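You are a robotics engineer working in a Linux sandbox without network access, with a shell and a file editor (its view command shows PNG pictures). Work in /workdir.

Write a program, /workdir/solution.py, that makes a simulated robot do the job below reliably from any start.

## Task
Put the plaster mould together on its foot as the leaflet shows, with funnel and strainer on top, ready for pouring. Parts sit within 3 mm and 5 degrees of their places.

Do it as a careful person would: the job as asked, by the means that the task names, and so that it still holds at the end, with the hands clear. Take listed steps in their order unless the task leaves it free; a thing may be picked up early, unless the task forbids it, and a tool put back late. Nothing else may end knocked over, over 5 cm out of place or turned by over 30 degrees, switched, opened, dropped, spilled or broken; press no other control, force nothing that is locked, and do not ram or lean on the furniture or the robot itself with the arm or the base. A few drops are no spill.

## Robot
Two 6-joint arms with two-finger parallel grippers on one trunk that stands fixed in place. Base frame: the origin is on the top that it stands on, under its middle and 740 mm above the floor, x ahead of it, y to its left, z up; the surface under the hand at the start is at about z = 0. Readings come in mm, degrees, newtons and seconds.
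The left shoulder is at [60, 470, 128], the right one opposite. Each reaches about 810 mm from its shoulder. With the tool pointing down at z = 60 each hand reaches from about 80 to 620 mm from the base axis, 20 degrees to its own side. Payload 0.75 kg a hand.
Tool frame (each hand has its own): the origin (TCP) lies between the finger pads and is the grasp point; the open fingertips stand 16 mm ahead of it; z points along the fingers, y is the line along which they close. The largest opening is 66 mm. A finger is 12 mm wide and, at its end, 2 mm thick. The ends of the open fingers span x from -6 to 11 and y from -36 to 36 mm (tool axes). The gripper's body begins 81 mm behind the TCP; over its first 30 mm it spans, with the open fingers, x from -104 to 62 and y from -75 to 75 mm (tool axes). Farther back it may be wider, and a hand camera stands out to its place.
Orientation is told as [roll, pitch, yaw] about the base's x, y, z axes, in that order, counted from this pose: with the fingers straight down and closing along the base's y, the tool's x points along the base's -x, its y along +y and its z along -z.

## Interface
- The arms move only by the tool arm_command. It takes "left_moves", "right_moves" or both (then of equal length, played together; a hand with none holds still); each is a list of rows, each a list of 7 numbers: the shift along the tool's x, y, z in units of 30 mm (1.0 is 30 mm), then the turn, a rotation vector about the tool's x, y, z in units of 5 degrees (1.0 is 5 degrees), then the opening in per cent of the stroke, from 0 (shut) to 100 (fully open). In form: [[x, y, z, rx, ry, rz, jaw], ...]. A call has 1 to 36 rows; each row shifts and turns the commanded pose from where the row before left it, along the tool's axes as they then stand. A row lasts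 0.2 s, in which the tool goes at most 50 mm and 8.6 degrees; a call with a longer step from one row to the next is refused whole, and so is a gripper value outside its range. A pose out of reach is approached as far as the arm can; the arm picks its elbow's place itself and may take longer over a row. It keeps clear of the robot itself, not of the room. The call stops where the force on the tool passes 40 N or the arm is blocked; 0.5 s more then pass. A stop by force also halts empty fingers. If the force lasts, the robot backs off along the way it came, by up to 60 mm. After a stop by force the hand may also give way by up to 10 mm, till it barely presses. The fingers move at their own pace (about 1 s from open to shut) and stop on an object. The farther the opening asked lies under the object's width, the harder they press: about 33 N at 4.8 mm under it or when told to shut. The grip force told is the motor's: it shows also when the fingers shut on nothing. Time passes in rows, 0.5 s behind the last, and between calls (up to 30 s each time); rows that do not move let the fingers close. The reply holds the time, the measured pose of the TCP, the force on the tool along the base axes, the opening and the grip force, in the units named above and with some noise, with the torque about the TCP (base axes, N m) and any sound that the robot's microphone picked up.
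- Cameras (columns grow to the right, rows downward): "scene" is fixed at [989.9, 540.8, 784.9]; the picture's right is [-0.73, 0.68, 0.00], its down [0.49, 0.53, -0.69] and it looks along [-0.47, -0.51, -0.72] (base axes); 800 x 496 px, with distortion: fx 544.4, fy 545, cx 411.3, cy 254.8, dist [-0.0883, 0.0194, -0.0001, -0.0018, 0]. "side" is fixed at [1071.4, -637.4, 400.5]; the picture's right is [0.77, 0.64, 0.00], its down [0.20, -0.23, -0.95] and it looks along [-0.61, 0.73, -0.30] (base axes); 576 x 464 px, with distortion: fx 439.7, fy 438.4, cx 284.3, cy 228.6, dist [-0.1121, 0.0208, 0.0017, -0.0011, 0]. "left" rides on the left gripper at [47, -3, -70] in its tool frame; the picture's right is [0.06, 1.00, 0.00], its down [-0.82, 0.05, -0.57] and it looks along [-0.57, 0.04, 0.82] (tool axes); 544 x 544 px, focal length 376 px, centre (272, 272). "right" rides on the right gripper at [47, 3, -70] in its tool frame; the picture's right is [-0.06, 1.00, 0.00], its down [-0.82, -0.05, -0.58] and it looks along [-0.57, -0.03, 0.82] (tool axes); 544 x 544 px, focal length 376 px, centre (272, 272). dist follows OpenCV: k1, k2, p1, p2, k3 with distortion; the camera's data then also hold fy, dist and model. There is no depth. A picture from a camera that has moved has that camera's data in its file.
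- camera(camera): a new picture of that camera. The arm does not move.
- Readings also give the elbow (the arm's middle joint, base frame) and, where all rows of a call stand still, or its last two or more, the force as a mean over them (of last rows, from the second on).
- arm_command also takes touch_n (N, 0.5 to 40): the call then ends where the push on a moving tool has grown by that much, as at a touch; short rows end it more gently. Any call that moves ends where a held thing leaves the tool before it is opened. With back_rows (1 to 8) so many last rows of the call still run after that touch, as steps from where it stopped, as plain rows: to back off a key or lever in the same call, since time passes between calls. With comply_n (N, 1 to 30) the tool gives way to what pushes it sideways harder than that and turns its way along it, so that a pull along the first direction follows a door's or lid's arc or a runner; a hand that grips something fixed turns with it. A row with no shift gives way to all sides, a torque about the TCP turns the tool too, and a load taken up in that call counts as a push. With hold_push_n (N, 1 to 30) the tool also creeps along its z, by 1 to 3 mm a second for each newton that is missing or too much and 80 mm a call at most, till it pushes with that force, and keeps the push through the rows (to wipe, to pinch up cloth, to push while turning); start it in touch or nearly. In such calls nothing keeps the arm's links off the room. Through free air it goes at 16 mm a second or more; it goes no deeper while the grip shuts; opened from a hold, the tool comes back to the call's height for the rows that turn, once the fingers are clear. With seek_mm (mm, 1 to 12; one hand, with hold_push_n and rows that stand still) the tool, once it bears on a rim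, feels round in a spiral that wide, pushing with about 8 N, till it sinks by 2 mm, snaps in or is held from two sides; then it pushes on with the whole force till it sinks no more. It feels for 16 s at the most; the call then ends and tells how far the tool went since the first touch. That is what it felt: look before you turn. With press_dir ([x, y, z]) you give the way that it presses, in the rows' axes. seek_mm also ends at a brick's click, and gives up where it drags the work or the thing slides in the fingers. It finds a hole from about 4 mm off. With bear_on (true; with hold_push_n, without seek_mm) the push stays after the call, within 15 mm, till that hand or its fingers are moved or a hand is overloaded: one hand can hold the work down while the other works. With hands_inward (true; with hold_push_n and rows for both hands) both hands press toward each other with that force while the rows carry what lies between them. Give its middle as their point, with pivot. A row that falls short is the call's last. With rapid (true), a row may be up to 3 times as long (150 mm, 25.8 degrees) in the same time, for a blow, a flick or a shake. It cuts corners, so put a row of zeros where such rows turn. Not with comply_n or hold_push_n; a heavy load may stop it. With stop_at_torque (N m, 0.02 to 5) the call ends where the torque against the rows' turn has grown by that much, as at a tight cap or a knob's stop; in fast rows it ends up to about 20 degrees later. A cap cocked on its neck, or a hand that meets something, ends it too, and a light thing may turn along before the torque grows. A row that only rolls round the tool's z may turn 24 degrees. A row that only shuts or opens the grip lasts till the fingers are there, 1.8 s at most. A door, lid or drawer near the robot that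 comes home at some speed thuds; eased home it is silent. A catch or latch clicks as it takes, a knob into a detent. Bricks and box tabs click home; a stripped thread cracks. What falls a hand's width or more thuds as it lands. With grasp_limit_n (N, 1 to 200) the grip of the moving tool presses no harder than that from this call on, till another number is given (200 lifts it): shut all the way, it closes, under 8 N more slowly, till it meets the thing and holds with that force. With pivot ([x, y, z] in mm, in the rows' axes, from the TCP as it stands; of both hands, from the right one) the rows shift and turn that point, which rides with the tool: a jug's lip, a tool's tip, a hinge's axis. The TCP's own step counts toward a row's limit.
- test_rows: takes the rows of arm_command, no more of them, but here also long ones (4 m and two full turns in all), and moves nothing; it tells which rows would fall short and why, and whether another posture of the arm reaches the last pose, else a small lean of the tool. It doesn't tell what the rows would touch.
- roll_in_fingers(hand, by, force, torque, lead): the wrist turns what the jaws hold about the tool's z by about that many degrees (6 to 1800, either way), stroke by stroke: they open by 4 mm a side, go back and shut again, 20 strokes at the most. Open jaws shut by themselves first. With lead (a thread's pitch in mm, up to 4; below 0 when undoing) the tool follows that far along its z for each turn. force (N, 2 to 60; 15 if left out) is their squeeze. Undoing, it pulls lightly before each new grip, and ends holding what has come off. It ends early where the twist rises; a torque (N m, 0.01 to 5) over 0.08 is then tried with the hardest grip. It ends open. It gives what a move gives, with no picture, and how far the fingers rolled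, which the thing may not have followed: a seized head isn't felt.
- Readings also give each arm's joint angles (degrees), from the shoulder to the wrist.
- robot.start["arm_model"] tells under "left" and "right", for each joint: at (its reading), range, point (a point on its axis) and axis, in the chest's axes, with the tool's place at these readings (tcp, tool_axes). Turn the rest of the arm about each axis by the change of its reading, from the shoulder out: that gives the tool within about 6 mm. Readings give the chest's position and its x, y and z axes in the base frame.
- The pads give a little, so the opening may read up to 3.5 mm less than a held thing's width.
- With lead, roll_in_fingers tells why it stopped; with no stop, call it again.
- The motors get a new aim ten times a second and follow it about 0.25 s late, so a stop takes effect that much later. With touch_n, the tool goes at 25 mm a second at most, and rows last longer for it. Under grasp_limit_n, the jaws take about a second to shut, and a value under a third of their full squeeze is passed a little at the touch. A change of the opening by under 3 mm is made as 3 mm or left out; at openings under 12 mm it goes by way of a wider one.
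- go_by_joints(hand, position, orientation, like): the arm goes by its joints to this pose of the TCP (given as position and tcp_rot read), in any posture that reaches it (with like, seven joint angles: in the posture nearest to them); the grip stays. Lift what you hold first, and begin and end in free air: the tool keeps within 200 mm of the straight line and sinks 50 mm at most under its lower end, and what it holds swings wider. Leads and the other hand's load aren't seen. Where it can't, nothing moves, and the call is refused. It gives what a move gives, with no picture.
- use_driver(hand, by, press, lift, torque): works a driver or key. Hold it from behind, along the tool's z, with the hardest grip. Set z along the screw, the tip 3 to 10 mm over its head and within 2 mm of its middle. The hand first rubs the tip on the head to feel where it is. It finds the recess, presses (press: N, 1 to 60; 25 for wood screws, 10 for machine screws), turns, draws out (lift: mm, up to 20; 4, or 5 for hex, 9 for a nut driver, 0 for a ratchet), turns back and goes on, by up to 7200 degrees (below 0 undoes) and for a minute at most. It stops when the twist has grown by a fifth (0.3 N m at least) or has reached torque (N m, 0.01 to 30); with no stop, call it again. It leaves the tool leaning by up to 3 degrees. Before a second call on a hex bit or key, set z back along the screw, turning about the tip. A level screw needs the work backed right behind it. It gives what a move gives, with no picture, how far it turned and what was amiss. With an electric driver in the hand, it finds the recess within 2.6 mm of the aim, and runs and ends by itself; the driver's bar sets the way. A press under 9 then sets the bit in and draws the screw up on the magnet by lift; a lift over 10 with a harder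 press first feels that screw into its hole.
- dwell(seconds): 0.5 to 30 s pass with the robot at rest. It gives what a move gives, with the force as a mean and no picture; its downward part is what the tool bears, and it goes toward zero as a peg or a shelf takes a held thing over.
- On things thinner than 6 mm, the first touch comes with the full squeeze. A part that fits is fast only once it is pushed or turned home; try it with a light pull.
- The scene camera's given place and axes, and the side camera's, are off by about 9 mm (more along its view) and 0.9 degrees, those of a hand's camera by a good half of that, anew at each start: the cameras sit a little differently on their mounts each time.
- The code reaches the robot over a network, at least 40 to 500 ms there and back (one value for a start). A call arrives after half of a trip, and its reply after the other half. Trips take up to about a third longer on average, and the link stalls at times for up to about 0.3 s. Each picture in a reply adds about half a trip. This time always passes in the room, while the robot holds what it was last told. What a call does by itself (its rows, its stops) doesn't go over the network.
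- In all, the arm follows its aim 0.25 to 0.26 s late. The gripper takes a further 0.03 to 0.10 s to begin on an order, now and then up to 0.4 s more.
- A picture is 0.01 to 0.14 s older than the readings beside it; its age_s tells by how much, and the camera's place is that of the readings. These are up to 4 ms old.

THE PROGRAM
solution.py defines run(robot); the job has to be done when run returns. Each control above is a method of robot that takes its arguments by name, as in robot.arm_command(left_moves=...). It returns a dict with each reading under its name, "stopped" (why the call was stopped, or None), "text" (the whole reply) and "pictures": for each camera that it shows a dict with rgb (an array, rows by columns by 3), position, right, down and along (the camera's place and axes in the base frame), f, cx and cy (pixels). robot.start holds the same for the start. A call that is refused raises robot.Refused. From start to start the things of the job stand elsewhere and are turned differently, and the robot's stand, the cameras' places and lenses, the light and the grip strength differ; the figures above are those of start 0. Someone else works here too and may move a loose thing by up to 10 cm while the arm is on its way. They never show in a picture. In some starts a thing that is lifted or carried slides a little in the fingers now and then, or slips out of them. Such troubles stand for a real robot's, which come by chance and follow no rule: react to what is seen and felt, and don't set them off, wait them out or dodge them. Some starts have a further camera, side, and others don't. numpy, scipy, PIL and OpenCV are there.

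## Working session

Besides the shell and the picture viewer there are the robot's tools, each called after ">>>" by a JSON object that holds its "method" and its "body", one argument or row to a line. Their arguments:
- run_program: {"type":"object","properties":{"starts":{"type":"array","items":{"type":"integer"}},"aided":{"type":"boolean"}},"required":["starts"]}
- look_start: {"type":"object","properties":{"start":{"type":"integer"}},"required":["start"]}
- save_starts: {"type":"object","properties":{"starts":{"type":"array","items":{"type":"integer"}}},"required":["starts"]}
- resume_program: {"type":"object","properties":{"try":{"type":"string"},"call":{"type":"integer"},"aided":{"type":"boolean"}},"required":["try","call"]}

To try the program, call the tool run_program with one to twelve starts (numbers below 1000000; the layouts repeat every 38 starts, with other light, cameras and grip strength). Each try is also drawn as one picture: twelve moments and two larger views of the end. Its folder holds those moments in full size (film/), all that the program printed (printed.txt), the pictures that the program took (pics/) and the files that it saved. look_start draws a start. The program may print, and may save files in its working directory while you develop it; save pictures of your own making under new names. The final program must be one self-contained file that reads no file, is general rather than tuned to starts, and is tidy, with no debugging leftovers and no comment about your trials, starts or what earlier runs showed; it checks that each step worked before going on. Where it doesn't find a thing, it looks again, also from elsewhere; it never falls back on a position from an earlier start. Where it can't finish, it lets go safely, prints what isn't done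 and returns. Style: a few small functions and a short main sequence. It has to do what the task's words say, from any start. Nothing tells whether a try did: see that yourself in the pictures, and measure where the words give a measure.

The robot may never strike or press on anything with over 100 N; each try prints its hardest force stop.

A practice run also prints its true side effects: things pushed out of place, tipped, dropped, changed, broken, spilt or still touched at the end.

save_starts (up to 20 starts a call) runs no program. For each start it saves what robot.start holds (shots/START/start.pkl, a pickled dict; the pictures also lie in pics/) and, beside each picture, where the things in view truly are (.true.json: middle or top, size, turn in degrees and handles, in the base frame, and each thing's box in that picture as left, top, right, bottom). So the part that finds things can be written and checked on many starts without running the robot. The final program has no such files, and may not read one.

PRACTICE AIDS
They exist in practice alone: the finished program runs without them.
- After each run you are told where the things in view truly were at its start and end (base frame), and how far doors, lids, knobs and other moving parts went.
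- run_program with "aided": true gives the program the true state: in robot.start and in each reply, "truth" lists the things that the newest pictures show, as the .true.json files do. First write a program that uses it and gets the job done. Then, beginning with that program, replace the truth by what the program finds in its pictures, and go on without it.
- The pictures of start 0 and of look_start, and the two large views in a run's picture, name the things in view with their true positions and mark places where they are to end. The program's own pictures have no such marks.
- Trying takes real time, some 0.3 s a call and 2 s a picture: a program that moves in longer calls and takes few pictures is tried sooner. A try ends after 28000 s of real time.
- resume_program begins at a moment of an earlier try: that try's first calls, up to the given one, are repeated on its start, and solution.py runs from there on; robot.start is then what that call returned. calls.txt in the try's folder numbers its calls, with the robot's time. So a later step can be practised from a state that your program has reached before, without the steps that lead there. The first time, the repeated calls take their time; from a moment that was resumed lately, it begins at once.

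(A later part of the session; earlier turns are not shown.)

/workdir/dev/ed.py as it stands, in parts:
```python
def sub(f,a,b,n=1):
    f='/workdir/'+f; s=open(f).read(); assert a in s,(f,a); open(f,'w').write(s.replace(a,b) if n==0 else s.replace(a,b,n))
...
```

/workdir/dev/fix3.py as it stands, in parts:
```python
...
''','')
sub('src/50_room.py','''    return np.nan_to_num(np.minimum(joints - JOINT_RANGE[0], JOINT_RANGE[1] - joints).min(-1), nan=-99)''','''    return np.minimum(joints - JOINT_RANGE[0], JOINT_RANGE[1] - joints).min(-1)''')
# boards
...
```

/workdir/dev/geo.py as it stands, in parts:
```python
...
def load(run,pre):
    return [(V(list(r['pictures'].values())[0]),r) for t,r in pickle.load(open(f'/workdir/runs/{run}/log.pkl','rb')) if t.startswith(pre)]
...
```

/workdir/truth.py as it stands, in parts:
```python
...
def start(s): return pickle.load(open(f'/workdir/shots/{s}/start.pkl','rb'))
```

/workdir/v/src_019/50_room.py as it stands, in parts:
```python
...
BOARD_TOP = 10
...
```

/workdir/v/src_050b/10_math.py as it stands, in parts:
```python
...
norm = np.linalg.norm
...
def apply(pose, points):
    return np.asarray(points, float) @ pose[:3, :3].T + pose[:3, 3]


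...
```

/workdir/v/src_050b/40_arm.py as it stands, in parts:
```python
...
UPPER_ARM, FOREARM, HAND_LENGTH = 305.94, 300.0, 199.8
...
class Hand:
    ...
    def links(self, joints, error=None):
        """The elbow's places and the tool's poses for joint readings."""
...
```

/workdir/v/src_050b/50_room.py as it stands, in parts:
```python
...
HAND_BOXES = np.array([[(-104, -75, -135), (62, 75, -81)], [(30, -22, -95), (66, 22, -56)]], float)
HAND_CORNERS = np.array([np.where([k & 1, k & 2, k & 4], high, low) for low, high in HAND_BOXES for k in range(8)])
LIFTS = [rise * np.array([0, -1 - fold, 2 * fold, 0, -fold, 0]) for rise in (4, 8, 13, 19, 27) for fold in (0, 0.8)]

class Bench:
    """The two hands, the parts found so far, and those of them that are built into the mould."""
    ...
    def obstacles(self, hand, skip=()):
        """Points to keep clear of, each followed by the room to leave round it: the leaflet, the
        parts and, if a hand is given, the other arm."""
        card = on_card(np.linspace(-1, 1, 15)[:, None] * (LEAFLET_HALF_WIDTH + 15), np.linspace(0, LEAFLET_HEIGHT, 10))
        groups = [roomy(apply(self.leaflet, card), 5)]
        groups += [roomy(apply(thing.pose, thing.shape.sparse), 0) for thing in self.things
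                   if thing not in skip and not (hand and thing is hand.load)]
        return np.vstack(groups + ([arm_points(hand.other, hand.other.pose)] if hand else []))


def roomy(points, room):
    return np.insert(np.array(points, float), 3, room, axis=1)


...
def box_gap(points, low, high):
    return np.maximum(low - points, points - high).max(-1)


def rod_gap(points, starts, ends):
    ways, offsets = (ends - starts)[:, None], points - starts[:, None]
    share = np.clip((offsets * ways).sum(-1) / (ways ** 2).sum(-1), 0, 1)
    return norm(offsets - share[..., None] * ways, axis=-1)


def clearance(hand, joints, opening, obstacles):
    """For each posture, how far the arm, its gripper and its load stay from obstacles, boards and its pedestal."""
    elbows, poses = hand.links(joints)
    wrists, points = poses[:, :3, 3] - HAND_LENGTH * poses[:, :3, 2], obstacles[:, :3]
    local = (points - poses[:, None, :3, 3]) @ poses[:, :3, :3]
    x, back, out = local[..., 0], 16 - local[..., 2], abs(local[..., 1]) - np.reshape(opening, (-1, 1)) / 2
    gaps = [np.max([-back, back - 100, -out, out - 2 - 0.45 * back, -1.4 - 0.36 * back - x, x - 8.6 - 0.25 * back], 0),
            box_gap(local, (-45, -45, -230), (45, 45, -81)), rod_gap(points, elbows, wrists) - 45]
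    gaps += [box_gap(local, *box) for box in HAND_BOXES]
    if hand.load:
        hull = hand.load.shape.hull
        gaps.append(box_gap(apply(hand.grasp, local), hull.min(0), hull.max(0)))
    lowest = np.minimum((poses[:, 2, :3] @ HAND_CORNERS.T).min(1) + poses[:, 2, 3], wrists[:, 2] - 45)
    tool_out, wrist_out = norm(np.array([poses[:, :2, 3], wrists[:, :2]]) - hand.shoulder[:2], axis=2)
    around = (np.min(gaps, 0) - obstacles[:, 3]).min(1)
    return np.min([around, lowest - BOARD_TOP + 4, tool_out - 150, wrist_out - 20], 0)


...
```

View /workdir/v/m1.png

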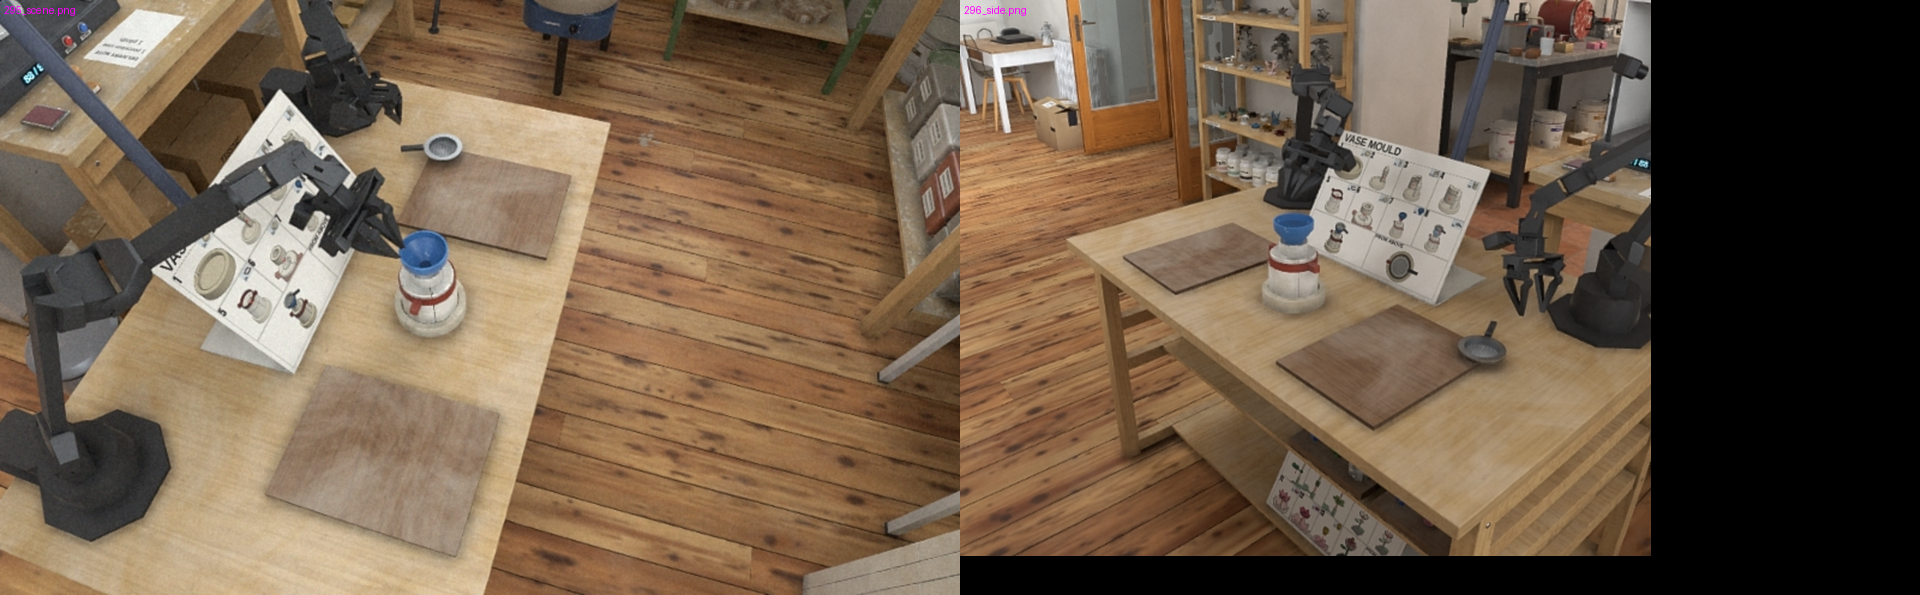

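```bash
cd /workdir; python - <<'EOF'
import sys; sys.path.insert(0,'dev')
from ed import *
sub('src/50_room.py','''        """Points to keep clear of, each followed by the room to leave round it: the leaflet, the
        parts and, if a hand is given, the other arm."""''','''        """Points to keep clear of, each followed by the room to leave round it: the leaflet, the arms'
        pedestals, the parts and, if a hand is given, the other arm."""''')
sub('src/50_room.py','''        groups = [roomy(apply(self.leaflet, card), 5)]
''','''        groups = [roomy(apply(self.leaflet, card), 5)]
        groups += [(*arm.shoulder[:2], z, PEDESTAL_ROOM) for arm in self.hands for z in (20, 80, 140)]
''')
sub('src/50_room.py','''LIFTS = [rise''','''PEDESTAL_ROOM = 80
LIFTS = [rise''')
sub('src/50_room.py','''    tool_out, wrist_out = norm(np.array([poses[:, :2, 3], wrists[:, :2]]) - hand.shoulder[:2], axis=2)
    around = (np.min(gaps, 0) - obstacles[:, 3]).min(1)
    return np.min([around, lowest - BOARD_TOP + 4, tool_out - 150, wrist_out - 20], 0)''','''    around, outreach = (np.min(gaps, 0) - obstacles[:, 3]).min(1), norm((wrists - hand.shoulder)[:, :2], axis=1)
    return np.min([around, lowest - BOARD_TOP + 4, outreach - 20], 0)''')
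sub('src/50_room.py','''    """For each posture, how far the arm, its gripper and its load stay from obstacles, boards and its pedestal."""''','''    """For each posture, how far the arm, its gripper and its load stay from obstacles and boards, and its
    wrist from the first joint's axis."""''')
EOF
cd dev; cat > t85.py <<'EOF'
from lib import *
# clearance of all logged moves from the pedestals alone
rows=[]
for f in sorted(glob.glob('../runs/04*/moves.pkl')):
    run=f.split('/')[2]; M=pickle.load(open(f,'rb'))
    class Rb: pass
    rb=Rb(); rb.start=start(int(run.split('start')[1])%38); b=Bench(rb)
    obs=np.array([(*arm.shoulder[:2], z, PEDESTAL_ROOM) for arm in b.hands for z in (20, 80, 140)])
    for m in M:
        h=b.hands[m['side']=='right']; el,P=h.links(m['path']); 
        loc=(obs[:,:3]-P[:,None,:3,3])@P[:,:3,:3]; w=P[:,:3,3]-HAND_LENGTH*P[:,:3,2]
        g=np.min([box_gap(loc,*x) for x in HAND_BOXES]+[box_gap(loc,(-45,-45,-230),(45,45,-81)),rod_gap(obs[:,:3],el,w)-45],(0,2))-PEDESTAL_ROOM
        rows.append((round(g.min()),round(g[-1]),run,m['call']))
print(sorted(rows)[:14]); print(sorted(rows,key=lambda r:r[1])[:14])
EOF
python t85.py; cd ..; ./mk.sh dev/drop3.py; cat show.sh sum.sh
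```

```text
[(-19, 50, '049_start23', 200), (-17, 172, '044_start441', 203), (-17, 172, '049_start23', 214), (-13, 173, '043_start441', 236), (-12, 51, '044_start23', 195), (-11, 51, '044_start441', 189), (-5, 50, '043_start441', 218), (37, 171, '049_start102', 300), (38, 38, '040_start423', 190), (38, 173, '044_start23', 218), (39, 42, '040_start423', 192), (41, 42, '040_start423', 194), (42, 42, '040_start423', 195), (42, 42, '040_start423', 196)]
[(38, 38, '040_start423', 190), (39, 42, '040_start423', 192), (41, 42, '040_start423', 194), (42, 42, '040_start423', 195), (42, 42, '040_start423', 196), (42, 43, '040_start423', 198), (43, 43, '040_start423', 200), (44, 44, '044_start23', 197), (44, 44, '044_start23', 198), (44, 44, '044_start23', 199), (44, 44, '049_start23', 202), (45, 45, '043_start441', 220), (45, 45, '043_start441', 221), (45, 45, '043_start441', 222)]
#!/bin/bash
# show.sh run [from to] : compact debug log
awk -v a=${2:-0} -v b=${3:-99999} '$1+0>=a && $1+0<=b' runs/$1/dbg.txt | grep -v "${4:-XXXX}" | sed 's/  */ /g; s/\[ /[/g' | cut -c1-150 | awk '{k=$0; sub(/^ *[0-9]+ /,"",k); if(k!=p) print; p=k}'
#!/bin/bash
# sum.sh RUNPREFIX : troubles and end state per start
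for d in runs/$1_start*; do echo "== $d $(tail -1 $d/dbg.txt | sed 's/  */ /g') | $(tail -1 $d/printed.txt | cut -c1-80)"; grep "TROUBLE\|SOUND\|Error" $d/dbg.txt | sed 's/  */ /g; s/TROUBLE //' | cut -c1-110 | head -${2:-8}; done
```

>>> {"method": "run_program", "body": {
  "starts": [23,21,2,9],
  "aided": true
}}

```text
start 23: the program ran to its end; ended at 800 s after 325 calls; force stops 0; side effects: none; picture: runs/052_start23/film.png
truly, at the start (base frame, mm): mould foot middle [470.0, -10.0, 15.0], turned 90.0 degrees; mould wall middle [548.0, -410.0, 55.0], turned -137.0 degrees; mould wall middle [497.0, -249.0, 55.0], turned -170.0 degrees; mould wall middle [394.0, -347.0, 55.0], turned 50.0 degrees; mould hoop middle [635.0, 313.0, 19.0], turned 4.0 degrees; pouring collar middle [510.0, 350.0, 25.0], turned 90.0 degrees; slip funnel middle [460.0, 225.0, 42.0], turned 180.0 degrees; slip strainer middle [336.0, 377.0, 21.0], turned -158.0 degrees; mould leaflet middle [184.0, -5.0, 133.0], turned 91.0 degrees; mould fittings board middle [495.0, 280.0, 5.0], turned 90.0 degrees; mould wall board middle [495.0, -300.0, 5.0], turned 90.0 degrees
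truly, at the end (base frame, mm): mould foot middle [470.0, -10.0, 15.0], turned 90.0 degrees; mould wall middle [499.0, -8.0, 65.0], turned -60.0 degrees; mould wall middle [454.0, 15.0, 65.0], turned 60.0 degrees; mould wall middle [457.0, -35.0, 65.0], turned 178.0 degrees; mould hoop middle [471.0, -10.0, 95.0], turned -91.0 degrees; pouring collar middle [471.0, -9.0, 119.0], turned 54.0 degrees; slip funnel middle [472.0, -9.0, 146.0], turned 89.0 degrees; slip strainer middle [470.0, 17.0, 178.0], turned 90.0 degrees; mould fittings board middle [495.0, 280.0, 5.0], turned 90.0 degrees; mould wall board middle [495.0, -300.0, 5.0], turned 90.0 degrees
Trouble: the wall is not where it was
Trouble: the collar lies the other way up
The mould is ready for pouring.

start 21: the program ran to its end; ended at 752 s after 302 calls; force stops 0; side effects: none; picture: runs/052_start21/film.png
truly, at the start (base frame, mm): mould foot middle [470.0, -10.0, 15.0], turned 90.0 degrees; mould wall middle [597.0, -407.0, 55.0], turned -159.0 degrees; mould wall middle [497.0, -249.0, 55.0], turned -170.0 degrees; mould wall middle [394.0, -347.0, 55.0], turned 50.0 degrees; mould hoop middle [590.0, 245.0, 19.0], turned 100.0 degrees; pouring collar middle [510.0, 350.0, 25.0], turned 90.0 degrees; slip funnel middle [460.0, 225.0, 42.0], turned 180.0 degrees; slip strainer middle [359.0, 358.0, 21.0], turned 176.0 degrees; mould leaflet middle [183.0, -9.0, 133.0], turned 89.0 degrees; mould wall board middle [495.0, -300.0, 5.0], turned 90.0 degrees; mould fittings board middle [495.0, 280.0, 5.0], turned 90.0 degrees
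truly, at the end (base frame, mm): mould foot middle [470.0, -10.0, 15.0], turned 90.0 degrees; mould wall middle [498.0, -9.0, 65.0], turned -61.0 degrees; mould wall middle [454.0, 15.0, 65.0], turned 60.0 degrees; mould wall middle [457.0, -35.0, 65.0], turned 179.0 degrees; mould hoop middle [470.0, -10.0, 95.0], turned 89.0 degrees; pouring collar middle [470.0, -9.0, 119.0], turned 87.0 degrees; slip funnel middle [470.0, -9.0, 146.0], turned 90.0 degrees; slip strainer middle [469.0, 16.0, 178.0], turned 90.0 degrees; mould wall board middle [495.0, -300.0, 5.0], turned 90.0 degrees; mould fittings board middle [495.0, 280.0, 5.0], turned 90.0 degrees
Trouble: the collar is not where it was
Trouble: stopped in row 5 (right hand): the held thing left the tool
The mould is ready for pouring.

start 2: the program ran to its end; ended at 2505 s after 775 calls; force stops 0; side effects: none; picture: runs/052_start2/film.png
truly, at the start (base frame, mm): mould foot middle [470.0, 40.0, 15.0], turned 90.0 degrees; mould wall middle [563.0, -345.0, 55.0], turned 55.0 degrees; mould wall middle [497.0, -199.0, 55.0], turned -170.0 degrees; mould wall middle [394.0, -297.0, 55.0], turned 50.0 degrees; mould hoop middle [590.0, 295.0, 19.0], turned 100.0 degrees; pouring collar middle [510.0, 400.0, 25.0], turned 90.0 degrees; slip funnel middle [460.0, 275.0, 42.0], turned 180.0 degrees; slip strainer middle [330.0, 422.0, 19.0], turned 100.0 degrees; mould fittings board middle [495.0, 330.0, 5.0], turned 90.0 degrees; mould leaflet middle [160.0, 51.0, 133.0], turned 91.0 degrees; mould wall board middle [495.0, -250.0, 5.0], turned 90.0 degrees
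truly, at the end (base frame, mm): mould foot middle [471.0, 39.0, 15.0], turned 90.0 degrees; mould wall middle [628.0, -531.0, 20.0], turned -73.0 degrees; mould wall middle [455.0, 63.0, 65.0], turned 58.0 degrees; mould wall middle [457.0, 13.0, 65.0], turned 178.0 degrees; mould hoop middle [590.0, 295.0, 19.0], turned 100.0 degrees; pouring collar middle [379.0, -37.0, 15.0], turned 0.0 degrees; slip funnel middle [460.0, 275.0, 42.0], turned 180.0 degrees; slip strainer middle [330.0, 422.0, 19.0], turned 100.0 degrees; mould fittings board middle [495.0, 330.0, 5.0], turned 90.0 degrees; mould wall board middle [495.0, -250.0, 5.0], turned 90.0 degrees
Trouble: stopped in row 7 (right hand): the held thing left the tool
Trouble: stopped in row 9 (right hand): the held thing left the tool
Trouble: stopped in row 8 (right hand): the held thing left the tool
Trouble: stopped in row 8 (right hand): the held thing left the tool
Trouble: stopped in row 8 (right hand): the held thing left the tool
Trouble: stopped in row 12 (right hand): the held thing left the tool
Trouble: stopped in row 14 (right hand): the held thing left the tool
Trouble: stopped in row 7 (right hand): the held thing left the tool
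Trouble: stopped in row 6 (right hand): the held thing left the tool
Trouble: stopped in row 9 (right hand): the held thing left the tool
Trouble: stopped in row 10 (right hand): the held thing left the tool
Trouble: stopped in row 7 (right hand): the held thing left the tool
Trouble: stopped in row 9 (right hand): the held thing left the tool
Trouble: stopped in row 9 (right hand): the held thing left the tool
Trouble: stopped in row 19 (right hand): the held thing left the tool
Trouble: stopped in row 10 (right hand): the held thing left the tool
Trouble: stopped in row 7 (right hand): the held thing left the tool
Trouble: stopped in row 10 (right hand): the held thing left the tool
Trouble: stopped in row 7 (right hand): the held thing left the tool
Trouble: stopped in row 9 (right hand): the held thing left the tool
Trouble: stopped in row 7 (right hand): the held thing left the tool
Trouble: stopped in row 7 (right hand): the held thing left the tool
Trouble: stopped in row 9 (right hand): the held thing left the tool
Trouble: stopped in row 11 (right hand): the held thing left the tool
Trouble: stopped in row 10 (right hand): the held thing left the tool
Trouble: stopped in row 18 (right hand): the held thing left the tool
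Trouble: stopped in row 12 (right hand): the held thing left the tool
Trouble: stopped in row 17 (right hand): the held thing left the tool
Trouble: stopped in row 6 (right hand): the held thing left the tool
Trouble: stopped in row 9 (right hand): the held thing left the tool
Not done: wall, hoop, collar, funnel, strainer

start 9: the program ran to its end; ended at 538 s after 230 calls; force stops 0; side effects: none; picture: runs/052_start9/film.png
truly, at the start (base frame, mm): mould foot middle [470.0, -10.0, 15.0], turned 90.0 degrees; mould wall middle [519.0, -390.0, 55.0], turned -102.0 degrees; mould wall middle [497.0, -249.0, 55.0], turned -170.0 degrees; mould wall middle [394.0, -347.0, 55.0], turned 50.0 degrees; mould hoop middle [591.0, 247.0, 19.0], turned 101.0 degrees; pouring collar middle [510.0, 351.0, 25.0], turned 91.0 degrees; slip funnel middle [461.0, 226.0, 42.0], turned -179.0 degrees; slip strainer middle [340.0, 358.0, 21.0], turned -98.0 degrees; mould leaflet middle [170.0, -6.0, 133.0], turned 88.0 degrees; mould fittings board middle [495.0, 281.0, 5.0], turned 91.0 degrees; mould wall board middle [495.0, -300.0, 5.0], turned 90.0 degrees
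truly, at the end (base frame, mm): mould foot middle [470.0, -10.0, 15.0], turned 90.0 degrees; mould wall middle [499.0, -8.0, 65.0], turned -59.0 degrees; mould wall middle [455.0, 14.0, 65.0], turned 61.0 degrees; mould wall middle [458.0, -36.0, 65.0], turned -179.0 degrees; mould hoop middle [471.0, -11.0, 95.0], turned 89.0 degrees; pouring collar middle [471.0, -10.0, 119.0], turned 90.0 degrees; slip funnel middle [470.0, -10.0, 146.0], turned 1.0 degrees; slip strainer middle [470.0, 17.0, 178.0], turned 90.0 degrees; mould wall board middle [495.0, -300.0, 5.0], turned 90.0 degrees; mould fittings board middle [495.0, 281.0, 5.0], turned 90.0 degrees
Trouble: the collar is not where it was
The mould is ready for pouring.
```

```bash
cd /workdir; for s in 23 21 9; do echo == $s; grep "PLAN collar\|PLAN none\|TROUBLE\|INJECT\|SOUND\|   collar" runs/052_start$s/dbg.txt | sed 's/  */ /g' | cut -c1-150 | head -24; done; echo == 2; grep "PLAN\|TROUBLE\|INJECT\|SOUND\|SHOVE\| jaw right 0" runs/052_start2/dbg.txt | sed 's/  */ /g' | cut -c1-140 | sed -n 8,75p
```

```text
== 23
 59 collar [505.3 341.6 7.9] yaw -0.0 tilt 0.0 0.82 est-true [-1.4 -1.2 -1.9] yaw 0.0 truetilt 0
 59 PLAN collar air left cost 1.72 grip az 135 lean 180 goal [470. -17.2 160. ] yaw -70.0 tilt 90.0 call 14
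 94 PLAN collar air left cost 1.58 grip az 135 lean 180 goal [400. 72.8 160. ] yaw -160.0 tilt 90.0 call 23
 119 PLAN collar seat right cost 0.01 grip az -135 lean 0 goal [360. -80. -0.] yaw 90.0 tilt 0.0 call 25
 146 PLAN collar seat right cost 0.00 grip az -135 lean 0 goal [360. -80. -0.] yaw 90.0 tilt 0.0 call 39
 170 INJECT upended [360.6 -79.3 26.9] yaw 89.9 tilt 179.7
 183 collar [362. -80.3 -1.2] yaw -0.0 tilt 2.3 0.82 est-true [-1.4 0.9 -1.1] yaw 0.0 truetilt 180
 269 TROUBLE the wall is not where it was call 88
 282 collar [362. -80.3 -1.2] yaw -0.0 tilt 2.3 0.82 est-true [-1.4 0.9 -1.1] yaw 0.0 truetilt 180
 458 PLAN collar seat right cost 0.72 grip az -90 lean 24 goal [466.8 -17.2 103.4] yaw -45.0 tilt 0.0 call 184
 467 TROUBLE the collar lies the other way up call 186
 476 PLAN collar air right cost 4.10 grip az 150 lean 180 goal [ 400. -107.2 160. ] yaw 110.0 tilt 90.0 call 190
 510 PLAN collar air right cost 3.59 grip az 150 lean 180 goal [ 400. -107.2 160. ] yaw -133.4 tilt 90.0 call 203
 529 PLAN collar seat left cost 1.83 grip az 45 lean 36 goal [466.8 -17.2 103.4] yaw 60.0 tilt 0.0 call 205
 553 PLAN collar seat left cost 0.00 grip az 45 lean 36 goal [466.8 -17.2 103.4] yaw 60.0 tilt 0.0 call 217
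== 21
 64 collar [503.2 346.6 9.6] yaw -0.0 tilt 0.0 0.82 est-true [-3.4 0.3 -0.2] yaw 0.0 truetilt 0
 64 PLAN collar air left cost 1.61 grip az 135 lean 180 goal [400. -13.7 160. ] yaw -110.0 tilt 90.0 call 15
 96 TROUBLE the collar is not where it was call 22
 105 collar [503.2 347.1 10.1] yaw -0.0 tilt 0.0 0.73 est-true [-3.3 0.8 0.3] yaw 0.0 truetilt 0
 267 TROUBLE stopped in row 5 (right hand): the held thing left the tool call 106
 287 collar [503.2 347.1 10.1] yaw -0.0 tilt 0.0 0.73 est-true [-3.3 0.8 0.3] yaw 0.0 truetilt 0
 401 PLAN collar seat left cost 1.16 grip az 150 lean 24 goal [466.6 -13.7 103.4] yaw 0.0 tilt 0.0 call 168
 422 PLAN collar seat left cost 0.55 grip az 150 lean 24 goal [466.6 -13.7 103.4] yaw 0.0 tilt 0.0 call 180
== 9
 66 collar [500.7 347.3 9.2] yaw 0.0 tilt 0.0 0.80 est-true [-2.3 -4.3 -0.6] yaw 0.0 truetilt 0
 66 PLAN collar air left cost 1.57 grip az 135 lean 180 goal [400. -9.4 160. ] yaw -110.0 tilt 90.0 call 17
 95 TROUBLE the collar is not where it was call 25
 103 collar [503.9 349.7 10.7] yaw -0.0 tilt 0.0 0.76 est-true [ 0.9 -1.9 0.8] yaw 0.0 truetilt 0
 310 PLAN collar seat left cost 1.39 grip az 120 lean 24 goal [463. -9.4 103.4] yaw 0.0 tilt 0.0 call 135
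 324 PLAN collar seat left cost 0.74 grip az 120 lean 24 goal [463. -9.4 103.4] yaw 0.0 tilt 0.0 call 144
== 2
 206 jaw right 0 -> 30.5
 207 PLAN wall table right cost 2.37 grip az -8 lean 12 goal [310.4 40. 0. ] yaw 0.0 tilt 0.0 call 60
 235 PLAN wall seat left cost 0.68 grip az 2 lean 18 goal [468. 33.7 20. ] yaw 120.0 tilt 0.0 call 71
 272 PLAN wall seat left cost 0.29 grip az 2 lean 18 goal [468. 33.7 20. ] yaw 120.0 tilt 0.0 call 83
 315 PLAN wall table right cost 2.43 grip az -4 lean 18 goal [365.6 25.2 0. ] yaw 150.0 tilt 0.0 call 99
 334 jaw right 0 -> 30.5
 335 PLAN wall table right cost 2.07 grip az -4 lean 18 goal [365.6 25.2 0. ] yaw 150.0 tilt 0.0 call 109
 358 PLAN wall seat left cost 0.54 grip az -3 lean 18 goal [468. 33. 20.] yaw -120.2 tilt 0.0 call 118
 380 PLAN wall seat left cost 0.00 grip az -3 lean 18 goal [468. 33. 20.] yaw -120.2 tilt 0.0 call 129
 434 PLAN wall table right cost 4.01 grip az -4 lean 18 goal [354.8 14.4 0. ] yaw 120.0 tilt 0.0 call 158
 457 jaw right 0 -> 30.4
 458 PLAN wall table right cost 3.65 grip az -4 lean 18 goal [354.8 14.4 0. ] yaw 120.0 tilt 0.0 call 171
 470 TROUBLE stopped in row 7 (right hand): the held thing left the tool call 174
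 478 jaw right 0 -> 0.0
 492 PLAN wall drag right cost 0.76 grip az 0 lean 90 goal [ 545.1 -418.8 -5. ] yaw 120.6 tilt 89.4 call 183
 525 TROUBLE stopped in row 9 (right hand): the held thing left the tool call 192
 538 PLAN wall drag right cost 0.90 grip az 0 lean 90 goal [ 527.9 -444.2 -5.9] yaw 120.5 tilt 89.0 call 198
 570 TROUBLE stopped in row 8 (right hand): the held thing left the tool call 206
 583 PLAN wall drag right cost 0.88 grip az 0 lean 90 goal [ 595.2 -382.9 -5.4] yaw 130.2 tilt 89.0 call 212
 622 SHOVE from [ 548.1 -428.7 23.9] -77.98843902316513 [ 39.8 1.3 0. -0. -0. -20. ]
 628 PLAN wall drag right cost 0.97 grip az 0 lean 90 goal [ 588.1 -458.2 -6.4] yaw 104.8 tilt 88.9 call 223
 658 TROUBLE stopped in row 8 (right hand): the held thing left the tool call 232
 672 PLAN wall drag right cost 1.08 grip az -0 lean 90 goal [ 640.4 -435.3 -5.9] yaw 96.6 tilt 89.0 call 238
 716 SHOVE from [ 585.6 -429.6 24.2] -99.31355814402902 [ 20.3 -34.2 -0. 0. -0. -40. ]
 732 PLAN wall drag right cost 1.18 grip az -0 lean 90 goal [ 634.3 -466. -5.9] yaw 106.7 tilt 89.7 call 251
 778 SHOVE from [ 610.9 -447.7 24.1] -136.75667092812256 [-18.2 -35.8 0. 0. -0. -20. ]
 795 PLAN wall drag right cost 1.37 grip az 0 lean 75 goal [ 591.8 -427.4 -5.2] yaw 154.4 tilt 89.8 call 266
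 827 TROUBLE stopped in row 8 (right hand): the held thing left the tool call 274
 843 PLAN wall drag right cost 1.18 grip az 0 lean 75 goal [ 650.3 -458.9 -5.4] yaw 134.9 tilt 89.8 call 280
 884 SHOVE from [ 612.9 -455.1 24.2] -147.98703127893927 [ 8.6 -39.4 -0. -0. -0. 20. ]
 891 PLAN wall drag right cost 1.28 grip az 0 lean 75 goal [ 645.5 -482.4 -6.4] yaw 112.4 tilt 89.0 call 293
 930 SHOVE from [ 622.5 -475.7 24.3] -132.94602490060998 [ -8.8 -39. -0. -0. -0. -0. ]
 937 PLAN wall drag right cost 1.18 grip az 0 lean 75 goal [ 697.3 -405.3 -5.9] yaw 94.9 tilt 89.3 call 304
 970 TROUBLE stopped in row 12 (right hand): the held thing left the tool call 312
 989 PLAN wall drag right cost 1.18 grip az 0 lean 75 goal [ 627.1 -464. -5.8] yaw 115.2 tilt 89.2 call 319
 1032 TROUBLE stopped in row 14 (right hand): the held thing left the tool call 332
 1051 PLAN wall drag right cost 1.10 grip az 0 lean 75 goal [ 631.3 -468.3 -5.6] yaw 75.1 tilt 88.7 call 339
 1090 TROUBLE stopped in row 7 (right hand): the held thing left the tool call 350
 1110 PLAN wall drag right cost 1.24 grip az 0 lean 75 goal [ 630.5 -468.6 -6.4] yaw 78.8 tilt 88.8 call 357
 1145 TROUBLE stopped in row 6 (right hand): the held thing left the tool call 366
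 1165 PLAN wall drag right cost 1.28 grip az 0 lean 75 goal [ 610. -440.5 -6.5] yaw 127.0 tilt 89.1 call 373
 1202 TROUBLE stopped in row 9 (right hand): the held thing left the tool call 382
 1221 PLAN wall drag right cost 1.24 grip az 0 lean 75 goal [ 578.5 -477.8 -5.9] yaw 131.2 tilt 88.9 call 389
 1260 TROUBLE stopped in row 10 (right hand): the held thing left the tool call 398
 1279 PLAN wall drag right cost 1.16 grip az 0 lean 75 goal [ 668.8 -503.9 -6. ] yaw 89.8 tilt 89.2 call 405
 1327 SHOVE from [ 624.2 -483.5 24.4] -133.23169598543146 [ 4.9 -39.9 0. -0. -0. -20. ]
 1338 PLAN wall drag right cost 1.30 grip az 0 lean 75 goal [ 634.2 -424.5 -6.6] yaw 145.9 tilt 89.4 call 421
 1376 TROUBLE stopped in row 7 (right hand): the held thing left the tool call 431
 1395 PLAN wall drag right cost 1.19 grip az 0 lean 75 goal [ 633.8 -424.2 -6. ] yaw 140.7 tilt 89.5 call 438
 1434 TROUBLE stopped in row 9 (right hand): the held thing left the tool call 448
 1453 PLAN wall drag right cost 1.16 grip az 0 lean 75 goal [ 676.9 -519.3 -5.9] yaw 96.3 tilt 89.3 call 455
 1496 SHOVE from [ 637.1 -503.1 24.4] -146.3597686025899 [ 2.6 -39.9 0. -0. 0. 0. ]
 1507 PLAN wall drag right cost 1.21 grip az 0 lean 75 goal [ 673.4 -460.3 -6.1] yaw 104.4 tilt 89.2 call 472
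 1542 TROUBLE stopped in row 9 (right hand): the held thing left the tool call 482
 1562 PLAN wall drag right cost 1.12 grip az -0 lean 75 goal [ 657.6 -528. -5.6] yaw 119.0 tilt 89.2 call 489
 1592 TROUBLE stopped in row 19 (right hand): the held thing left the tool call 498
 1604 PLAN wall drag right cost 1.20 grip az 0 lean 75 goal [ 683.7 -479.8 -6.1] yaw 83.4 tilt 89.1 call 504
 1642 TROUBLE stopped in row 10 (right hand): the held thing left the tool call 515
 1661 PLAN wall drag right cost 1.10 grip az 0 lean 75 goal [ 638.8 -492.5 -5.5] yaw 100.4 tilt 89.1 call 522
 1696 TROUBLE stopped in row 7 (right hand): the held thing left the tool call 532
 1716 PLAN wall drag right cost 1.21 grip az 0 lean 75 goal [ 636.4 -513.3 -5.9] yaw 99.2 tilt 89.1 call 539
 1751 TROUBLE stopped in row 10 (right hand): the held thing left the tool call 548
 1770 PLAN wall drag right cost 1.17 grip az 0 lean 75 goal [ 646.5 -499.7 -5.9] yaw 74.6 tilt 89.1 call 555
 1809 TROUBLE stopped in row 7 (right hand): the held thing left the tool call 566
 1828 PLAN wall drag right cost 1.17 grip az 0 lean 75 goal [ 649.3 -458.4 -5.8] yaw 122.9 tilt 89.3 call 573
 1869 SHOVE from [ 636.8 -533.6 24.6] -142.770465532274 [-12. 38.3 0. 0. -0. 20. ]
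 1881 PLAN wall drag right cost 1.25 grip az 0 lean 75 goal [ 638.3 -518.9 -6. ] yaw 94.6 tilt 89.5 call 586
 1918 TROUBLE stopped in row 9 (right hand): the held thing left the tool call 596
```

View /workdir/runs/052_start2/film.png

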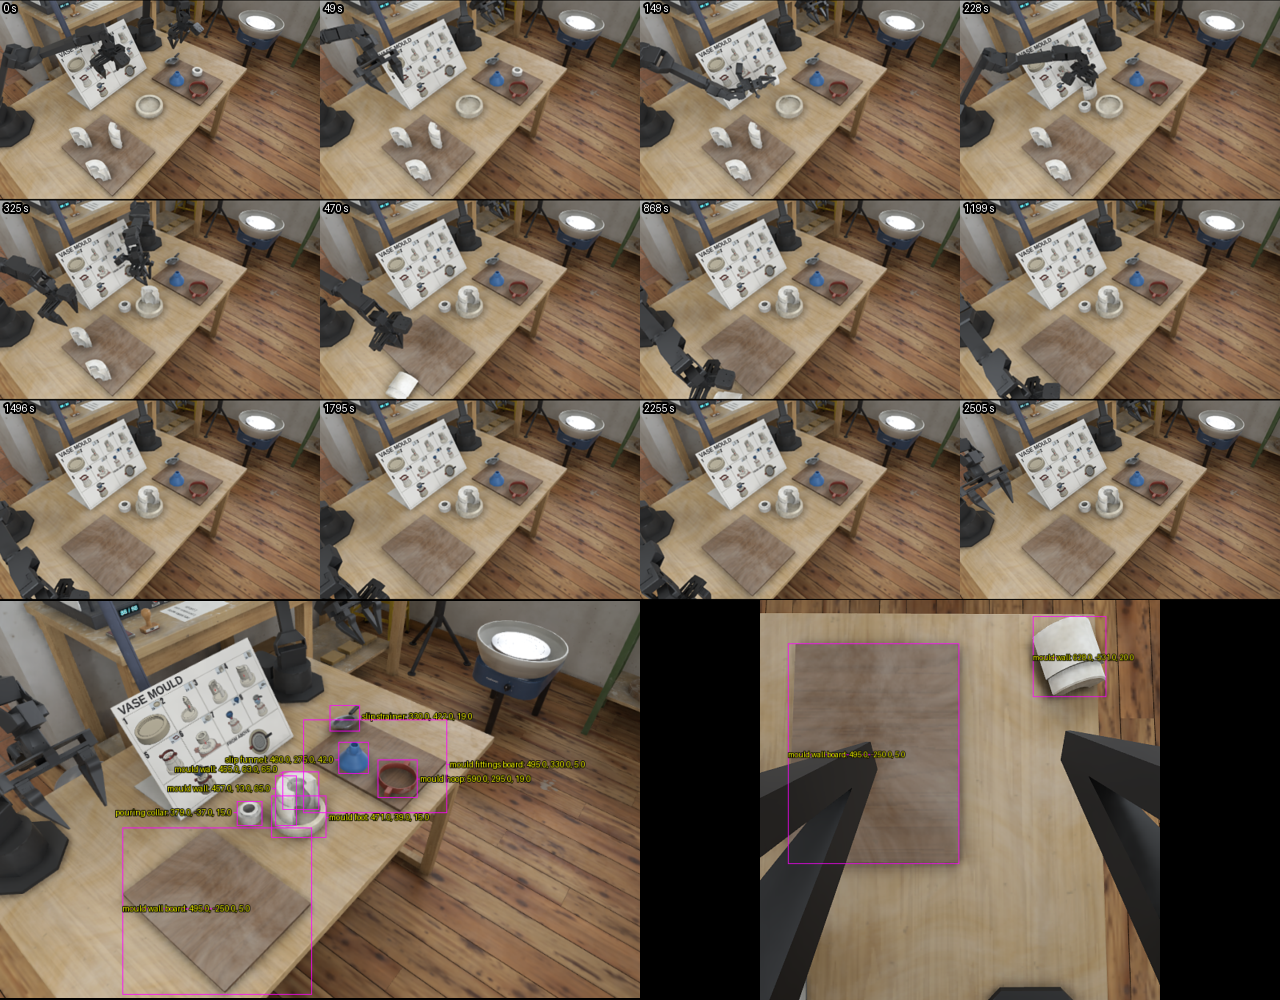

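```bash
cd /workdir; ./show.sh 052_start2 430 730 "mould\|   hoop\|   collar\|   funnel\|   strainer\|   foot"; ./show.sh 052_start21 64 100;  ./show.sh 052_start9 66 100
```

```text
 432 jaw left 44 -> 44.4
 434 built wall [-0.7 -0. 20. ] yaw 119.1 tilt 0.1 0.77 402 est-true [0.3 -0.2 -0.1] yaw 1.1 truetilt 0 
 434 built wall [0.1 -1.2 20. ] yaw -121.3 tilt 0.1 0.82 488 est-true [0.9 -0. -0.1] yaw 0.7 truetilt 0 
 434 PLAN wall table right cost 4.01 grip az -4 lean 18 goal [354.8 14.4 0. ] yaw 120.0 tilt 0.0 call 158
 446 sight 53 wall 0.77 moved [2.9 -1.6 4.1 -0.3 -0.4 -0.2] est-true [4.1 0.3 3. ] yaw -0.3 truetilt 0
 450 sight 54 wall 0.79 moved [0.1 0.2 -0.5 0. -0.1 0.1] est-true [4.2 0.5 2.5] yaw -0.3 truetilt 0
 454 sight 55 wall 0.77 moved [-0.2 0.3 0.4 0.1 0. 0. ] est-true [4. 0.8 2.9] yaw -0.2 truetilt 0
 457 jaw right 0 -> 30.4
 458 sight 56 wall 0.81 moved [-1.1 0.4 -0.2 -0. -0.2 -1.7] est-true [4.8 0.5 2.4] yaw 0.2 truetilt 0
 458 PLAN wall table right cost 3.65 grip az -4 lean 18 goal [354.8 14.4 0. ] yaw 120.0 tilt 0.0 call 171
 468 STOPPED arm_command stopped in row 7 (right hand): the held thing left the tool; the commanded pose is now the measured one
 470 TROUBLE stopped in row 7 (right hand): the held thing left the tool call 174
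 472 jaw left 44 -> 44.4
 474 jaw left 58 -> 58.4
 478 jaw right 0 -> 0.0
 481 jaw right 14 -> 14.0
 492 survey 57 right [-0.9 -0.3 0.1 3.8 -1.4 1.5 -0.6 -9.8 1.1] ['foot', 'wall', 'wall', 'strainer', 'funnel', 'hoop', 'collar', 'wall']
 492 wall [537. -383.2 -5. ] yaw 160.6 tilt 89.4 0.89 est-true [5.1 1.9 3.4] yaw 84.6 truetilt 89
 492 PLAN wall drag right cost 0.76 grip az 0 lean 90 goal [545.1 -418.8 -5. ] yaw 120.6 tilt 89.4 call 183
 514 sight 58 wall 0.72 moved [0.5 -1.4 -0.9 -1.7 -0.3 0.1] est-true [5.6 0.5 2.4] yaw 45.6 truetilt 89
 518 sight 59 wall 0.68 moved [-0.1 0.1 -0.3 0.1 0. 0. ] est-true [5.5 0.6 2.1] yaw 46.0 truetilt 89
 519 sight 60 wall 0.62 moved [0.1 0.2 0.2 0.2 -0.3 -0.1] est-true [5.7 0.9 2.4] yaw 54.9 truetilt 89
 522 STOPPED arm_command stopped in row 9 (right hand): the held thing left the tool; the commanded pose is now the measured one
 525 TROUBLE stopped in row 9 (right hand): the held thing left the tool call 192
 527 jaw left 66 -> 66.0
 529 jaw right 62 -> 61.3
 531 jaw right 66 -> 66.0
 538 survey 61 right [-0.9 -0.3 0.1 3.8 -1.4 1.5 -0.6 -9.8 1.1] ['foot', 'wall', 'wall', 'strainer', 'funnel', 'hoop', 'collar', 'wall']
 538 wall [539.5 -383.7 -5.9] yaw 155.5 tilt 89.0 0.84 est-true [5.1 1.3 2.8] yaw 81.5 truetilt 89
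 538 PLAN wall drag right cost 0.90 grip az 0 lean 90 goal [527.9 -444.2 -5.9] yaw 120.5 tilt 89.0 call 198
 561 sight 62 wall 0.72 moved [0.4 -0.7 -0.2 -1.2 -0. 0. ] est-true [5.4 0.5 2.6] yaw 54.7 truetilt 89
 563 sight 63 wall 0.68 moved [-0.1 0.3 -0. 0.1 -0. 0.1] est-true [5.3 0.8 2.6] yaw 56.8 truetilt 89
 565 sight 64 wall 0.66 moved [-0.1 0. -0.2 0.1 -0.1 0. ] est-true [5.2 0.8 2.4] yaw 61.0 truetilt 89
 567 STOPPED arm_command stopped in row 8 (right hand): the held thing left the tool; the commanded pose is now the measured one
 570 TROUBLE stopped in row 8 (right hand): the held thing left the tool call 206
 572 jaw left 66 -> 66.0
 574 jaw right 62 -> 61.3
 576 jaw right 66 -> 66.0
 583 survey 65 right [-0.9 -0.3 0.1 3.8 -1.4 1.5 -0.6 -9.8 1.1] ['foot', 'wall', 'wall', 'strainer', 'funnel', 'hoop', 'collar', 'wall']
 583 wall [539.8 -384.4 -5.4] yaw 150.2 tilt 89.0 0.84 est-true [5.4 1.3 3.3] yaw 78.2 truetilt 89
 583 PLAN wall drag right cost 0.88 grip az 0 lean 90 goal [595.2 -382.9 -5.4] yaw 130.2 tilt 89.0 call 212
 608 sight 66 wall 0.72 moved [0.2 -0.8 -0.7 -1.2 0.1 0. ] est-true [5.6 0.5 2.7] yaw 50.4 truetilt 89
 610 sight 67 wall 0.67 moved [-0.2 0.1 -0.3 0.1 0.1 0.2] est-true [5.5 0.5 2.4] yaw 50.2 truetilt 89
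 612 sight 68 wall 0.68 moved [-0.2 0.1 -0. 0.2 -0.3 0. ] est-true [5.3 0.6 2.4] yaw 59.9 truetilt 89
 622 SHOVE from [548.1 -428.7 23.9] -77.98843902316513 [39.8 1.3 0. -0. -0. -20. ]
 628 survey 69 right [-0.9 -0.3 0.1 3.8 -1.4 1.5 -0.6 -9.8 1.1] ['foot', 'wall', 'wall', 'strainer', 'funnel', 'hoop', 'collar', 'wall']
 628 wall [593.2 -382.9 -6.4] yaw 139.8 tilt 88.9 0.86 est-true [5. 0.9 2.4] yaw 86.8 truetilt 89
 628 PLAN wall drag right cost 0.97 grip az 0 lean 90 goal [588.1 -458.2 -6.4] yaw 104.8 tilt 88.9 call 223
 648 sight 70 wall 0.70 moved [0.3 -0.6 0.3 -0.9 0.3 0.1] est-true [5.3 0.3 2.7] yaw 66.4 truetilt 89
 650 sight 71 wall 0.68 moved [-0.1 -0.1 -0.1 0. 0. 0. ] est-true [5.2 0.2 2.7] yaw 66.2 truetilt 89
 653 sight 72 wall 0.69 moved [-0.3 0.4 -0.4 0.1 -0.1 0.1] est-true [4.9 0.5 2.3] yaw 70.8 truetilt 89
 656 STOPPED arm_command stopped in row 8 (right hand): the held thing left the tool; the commanded pose is now the measured one
 658 TROUBLE stopped in row 8 (right hand): the held thing left the tool call 232
 660 jaw left 66 -> 66.0
 662 jaw right 62 -> 61.0
 664 jaw right 66 -> 66.0
 672 survey 73 right [-0.9 -0.3 0.1 3.8 -1.4 1.5 -0.6 -9.8 1.1] ['foot', 'wall', 'wall', 'strainer', 'funnel', 'hoop', 'collar', 'wall']
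 672 wall [593.7 -385.5 -5.9] yaw 136.6 tilt 89.0 0.85 est-true [4.9 1.6 2.9] yaw 85.6 truetilt 89
 672 PLAN wall drag right cost 1.08 grip az -0 lean 90 goal [640.4 -435.3 -5.9] yaw 96.6 tilt 89.0 call 238
 702 sight 74 wall 0.90 moved [-0.1 -0.5 -0.1 -0.1 1.2 -0.1] est-true [4.9 1.1 2.8] yaw 43.2 truetilt 89
 704 sight 75 wall 0.91 moved [-0.2 0.1 -0. 0.4 -0.1 0. ] est-true [4.7 1.2 2.8] yaw 50.6 truetilt 89
 706 sight 76 wall 0.85 moved [0.1 0.1 -0.1 0. 0.2 -0. ] est-true [4.8 1.3 2.7] yaw 41.3 truetilt 89
 716 SHOVE from [585.6 -429.6 24.2] -99.31355814402902 [20.3 -34.2 -0. 0. -0. -40. ]
 64 survey 6 left [0. -0.1 0.5 0.2 2.5 0.4 4.5 -4.2 -0.1] ['foot', 'funnel', 'wall', 'wall', 'wall', 'hoop', 'strainer', 'collar']
 64 foot [466.6 -13.7 0. ] yaw 0.0 tilt 0.0 0.63 est-true [0. 0. -0.1] yaw 0.0 truetilt 0
 64 funnel [454.2 222.3 74.3] yaw -180.0 tilt 179.9 0.78 est-true [-2.3 1. 0.2] yaw 0.0 truetilt 180
 64 wall [596. -376.8 7.8] yaw -97.2 tilt 0.1 0.80 est-true [0.6 5.8 -2.2] yaw 1.8 truetilt 0
 64 wall [401.6 -376.4 8.6] yaw 111.4 tilt 0.1 0.85 est-true [-0.8 -0.1 -1.5] yaw 1.4 truetilt 0
 64 wall [497.8 -223.1 8.4] yaw -108.7 tilt 0.0 0.87 est-true [-3.1 2.4 -1.7] yaw 1.3 truetilt 0
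 64 hoop [583.2 241.2 7.8] yaw 100.1 tilt 0.1 0.79 est-true [-3.4 -0.2 -2.3] yaw 0.1 truetilt 0
 64 strainer [378.7 352.5 8.2] yaw 175.4 tilt 0.4 0.80 est-true [-2.8 0.2 -2.4] yaw -0.6 truetilt 0
 64 collar [503.2 346.6 9.6] yaw -0.0 tilt 0.0 0.82 est-true [-3.4 0.3 -0.2] yaw 0.0 truetilt 0
 64 PLAN collar air left cost 1.61 grip az 135 lean 180 goal [400. -13.7 160. ] yaw -110.0 tilt 90.0 call 15
 89 sight 7 collar 0.76 moved [0.9 0.2 -0.9 -0.2 0.1 0. ] 
 93 sight 8 collar 0.72 moved [0.1 0. 0.3 0. -0. -0. ] 
 96 sight 9 collar 0.54 moved [-0.1 -0. -1. 0.3 -0. 0.3] 
 96 TROUBLE the collar is not where it was call 22
 98 jaw left 66 -> 65.9
 100 jaw right 66 -> 65.9
 66 survey 7 right [-0.4 -0.6 0.4 2.7 1.8 0.9 3.1 -1.3 -1. ] ['foot', 'funnel', 'hoop', 'wall', 'strainer', 'collar', 'wall', 'wall']
 66 foot [463. -9.4 0. ] yaw 0.0 tilt 0.0 0.63 est-true [0. 0. -0.1] yaw 0.0 truetilt 0
 66 funnel [452.1 225.2 73.4] yaw 180.0 tilt 180.0 0.80 est-true [-1.9 -1.4 -0.7] yaw 0.0 truetilt 180
 66 hoop [582. 241.5 7.6] yaw 98.6 tilt 0.6 0.83 est-true [-1.9 -6.1 -2.5] yaw -2.4 truetilt 0
 66 wall [496.8 -219.3 10. ] yaw -109.3 tilt 0.1 0.82 est-true [-0.9 2.1 -0.1] yaw 0.7 truetilt 0
 66 strainer [335.7 385.2 7. ] yaw -100.4 tilt 2.2 0.80 est-true [-1.7 1.2 -3.1] yaw -2.4 truetilt 0
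 66 collar [500.7 347.3 9.2] yaw 0.0 tilt 0.0 0.80 est-true [-2.3 -4.3 -0.6] yaw 0.0 truetilt 0
 66 wall [397.2 -369.7 8.9] yaw 110.6 tilt 0.1 0.62 est-true [-1.3 2.5 -1.2] yaw 0.6 truetilt 0
 66 wall [488.6 -367.4 8.6] yaw -41.1 tilt 0.0 0.68 est-true [-1.1 4.8 -1.4] yaw 0.9 truetilt 0
 66 PLAN collar air left cost 1.57 grip az 135 lean 180 goal [400. -9.4 160. ] yaw -110.0 tilt 90.0 call 17
 89 sight 8 collar 0.75 moved [7.2 1.6 2.1 -2. -0. 0. ] 
 93 sight 9 collar 0.71 moved [0.1 0.6 0.2 0.2 -0.1 0. ] 
 95 sight 10 collar 0.56 moved [-0.1 0.7 -0.9 0.3 -0.4 -3.1] 
 95 TROUBLE the collar is not where it was call 25
 97 jaw left 66 -> 66.0
 99 jaw right 66 -> 66.0
```

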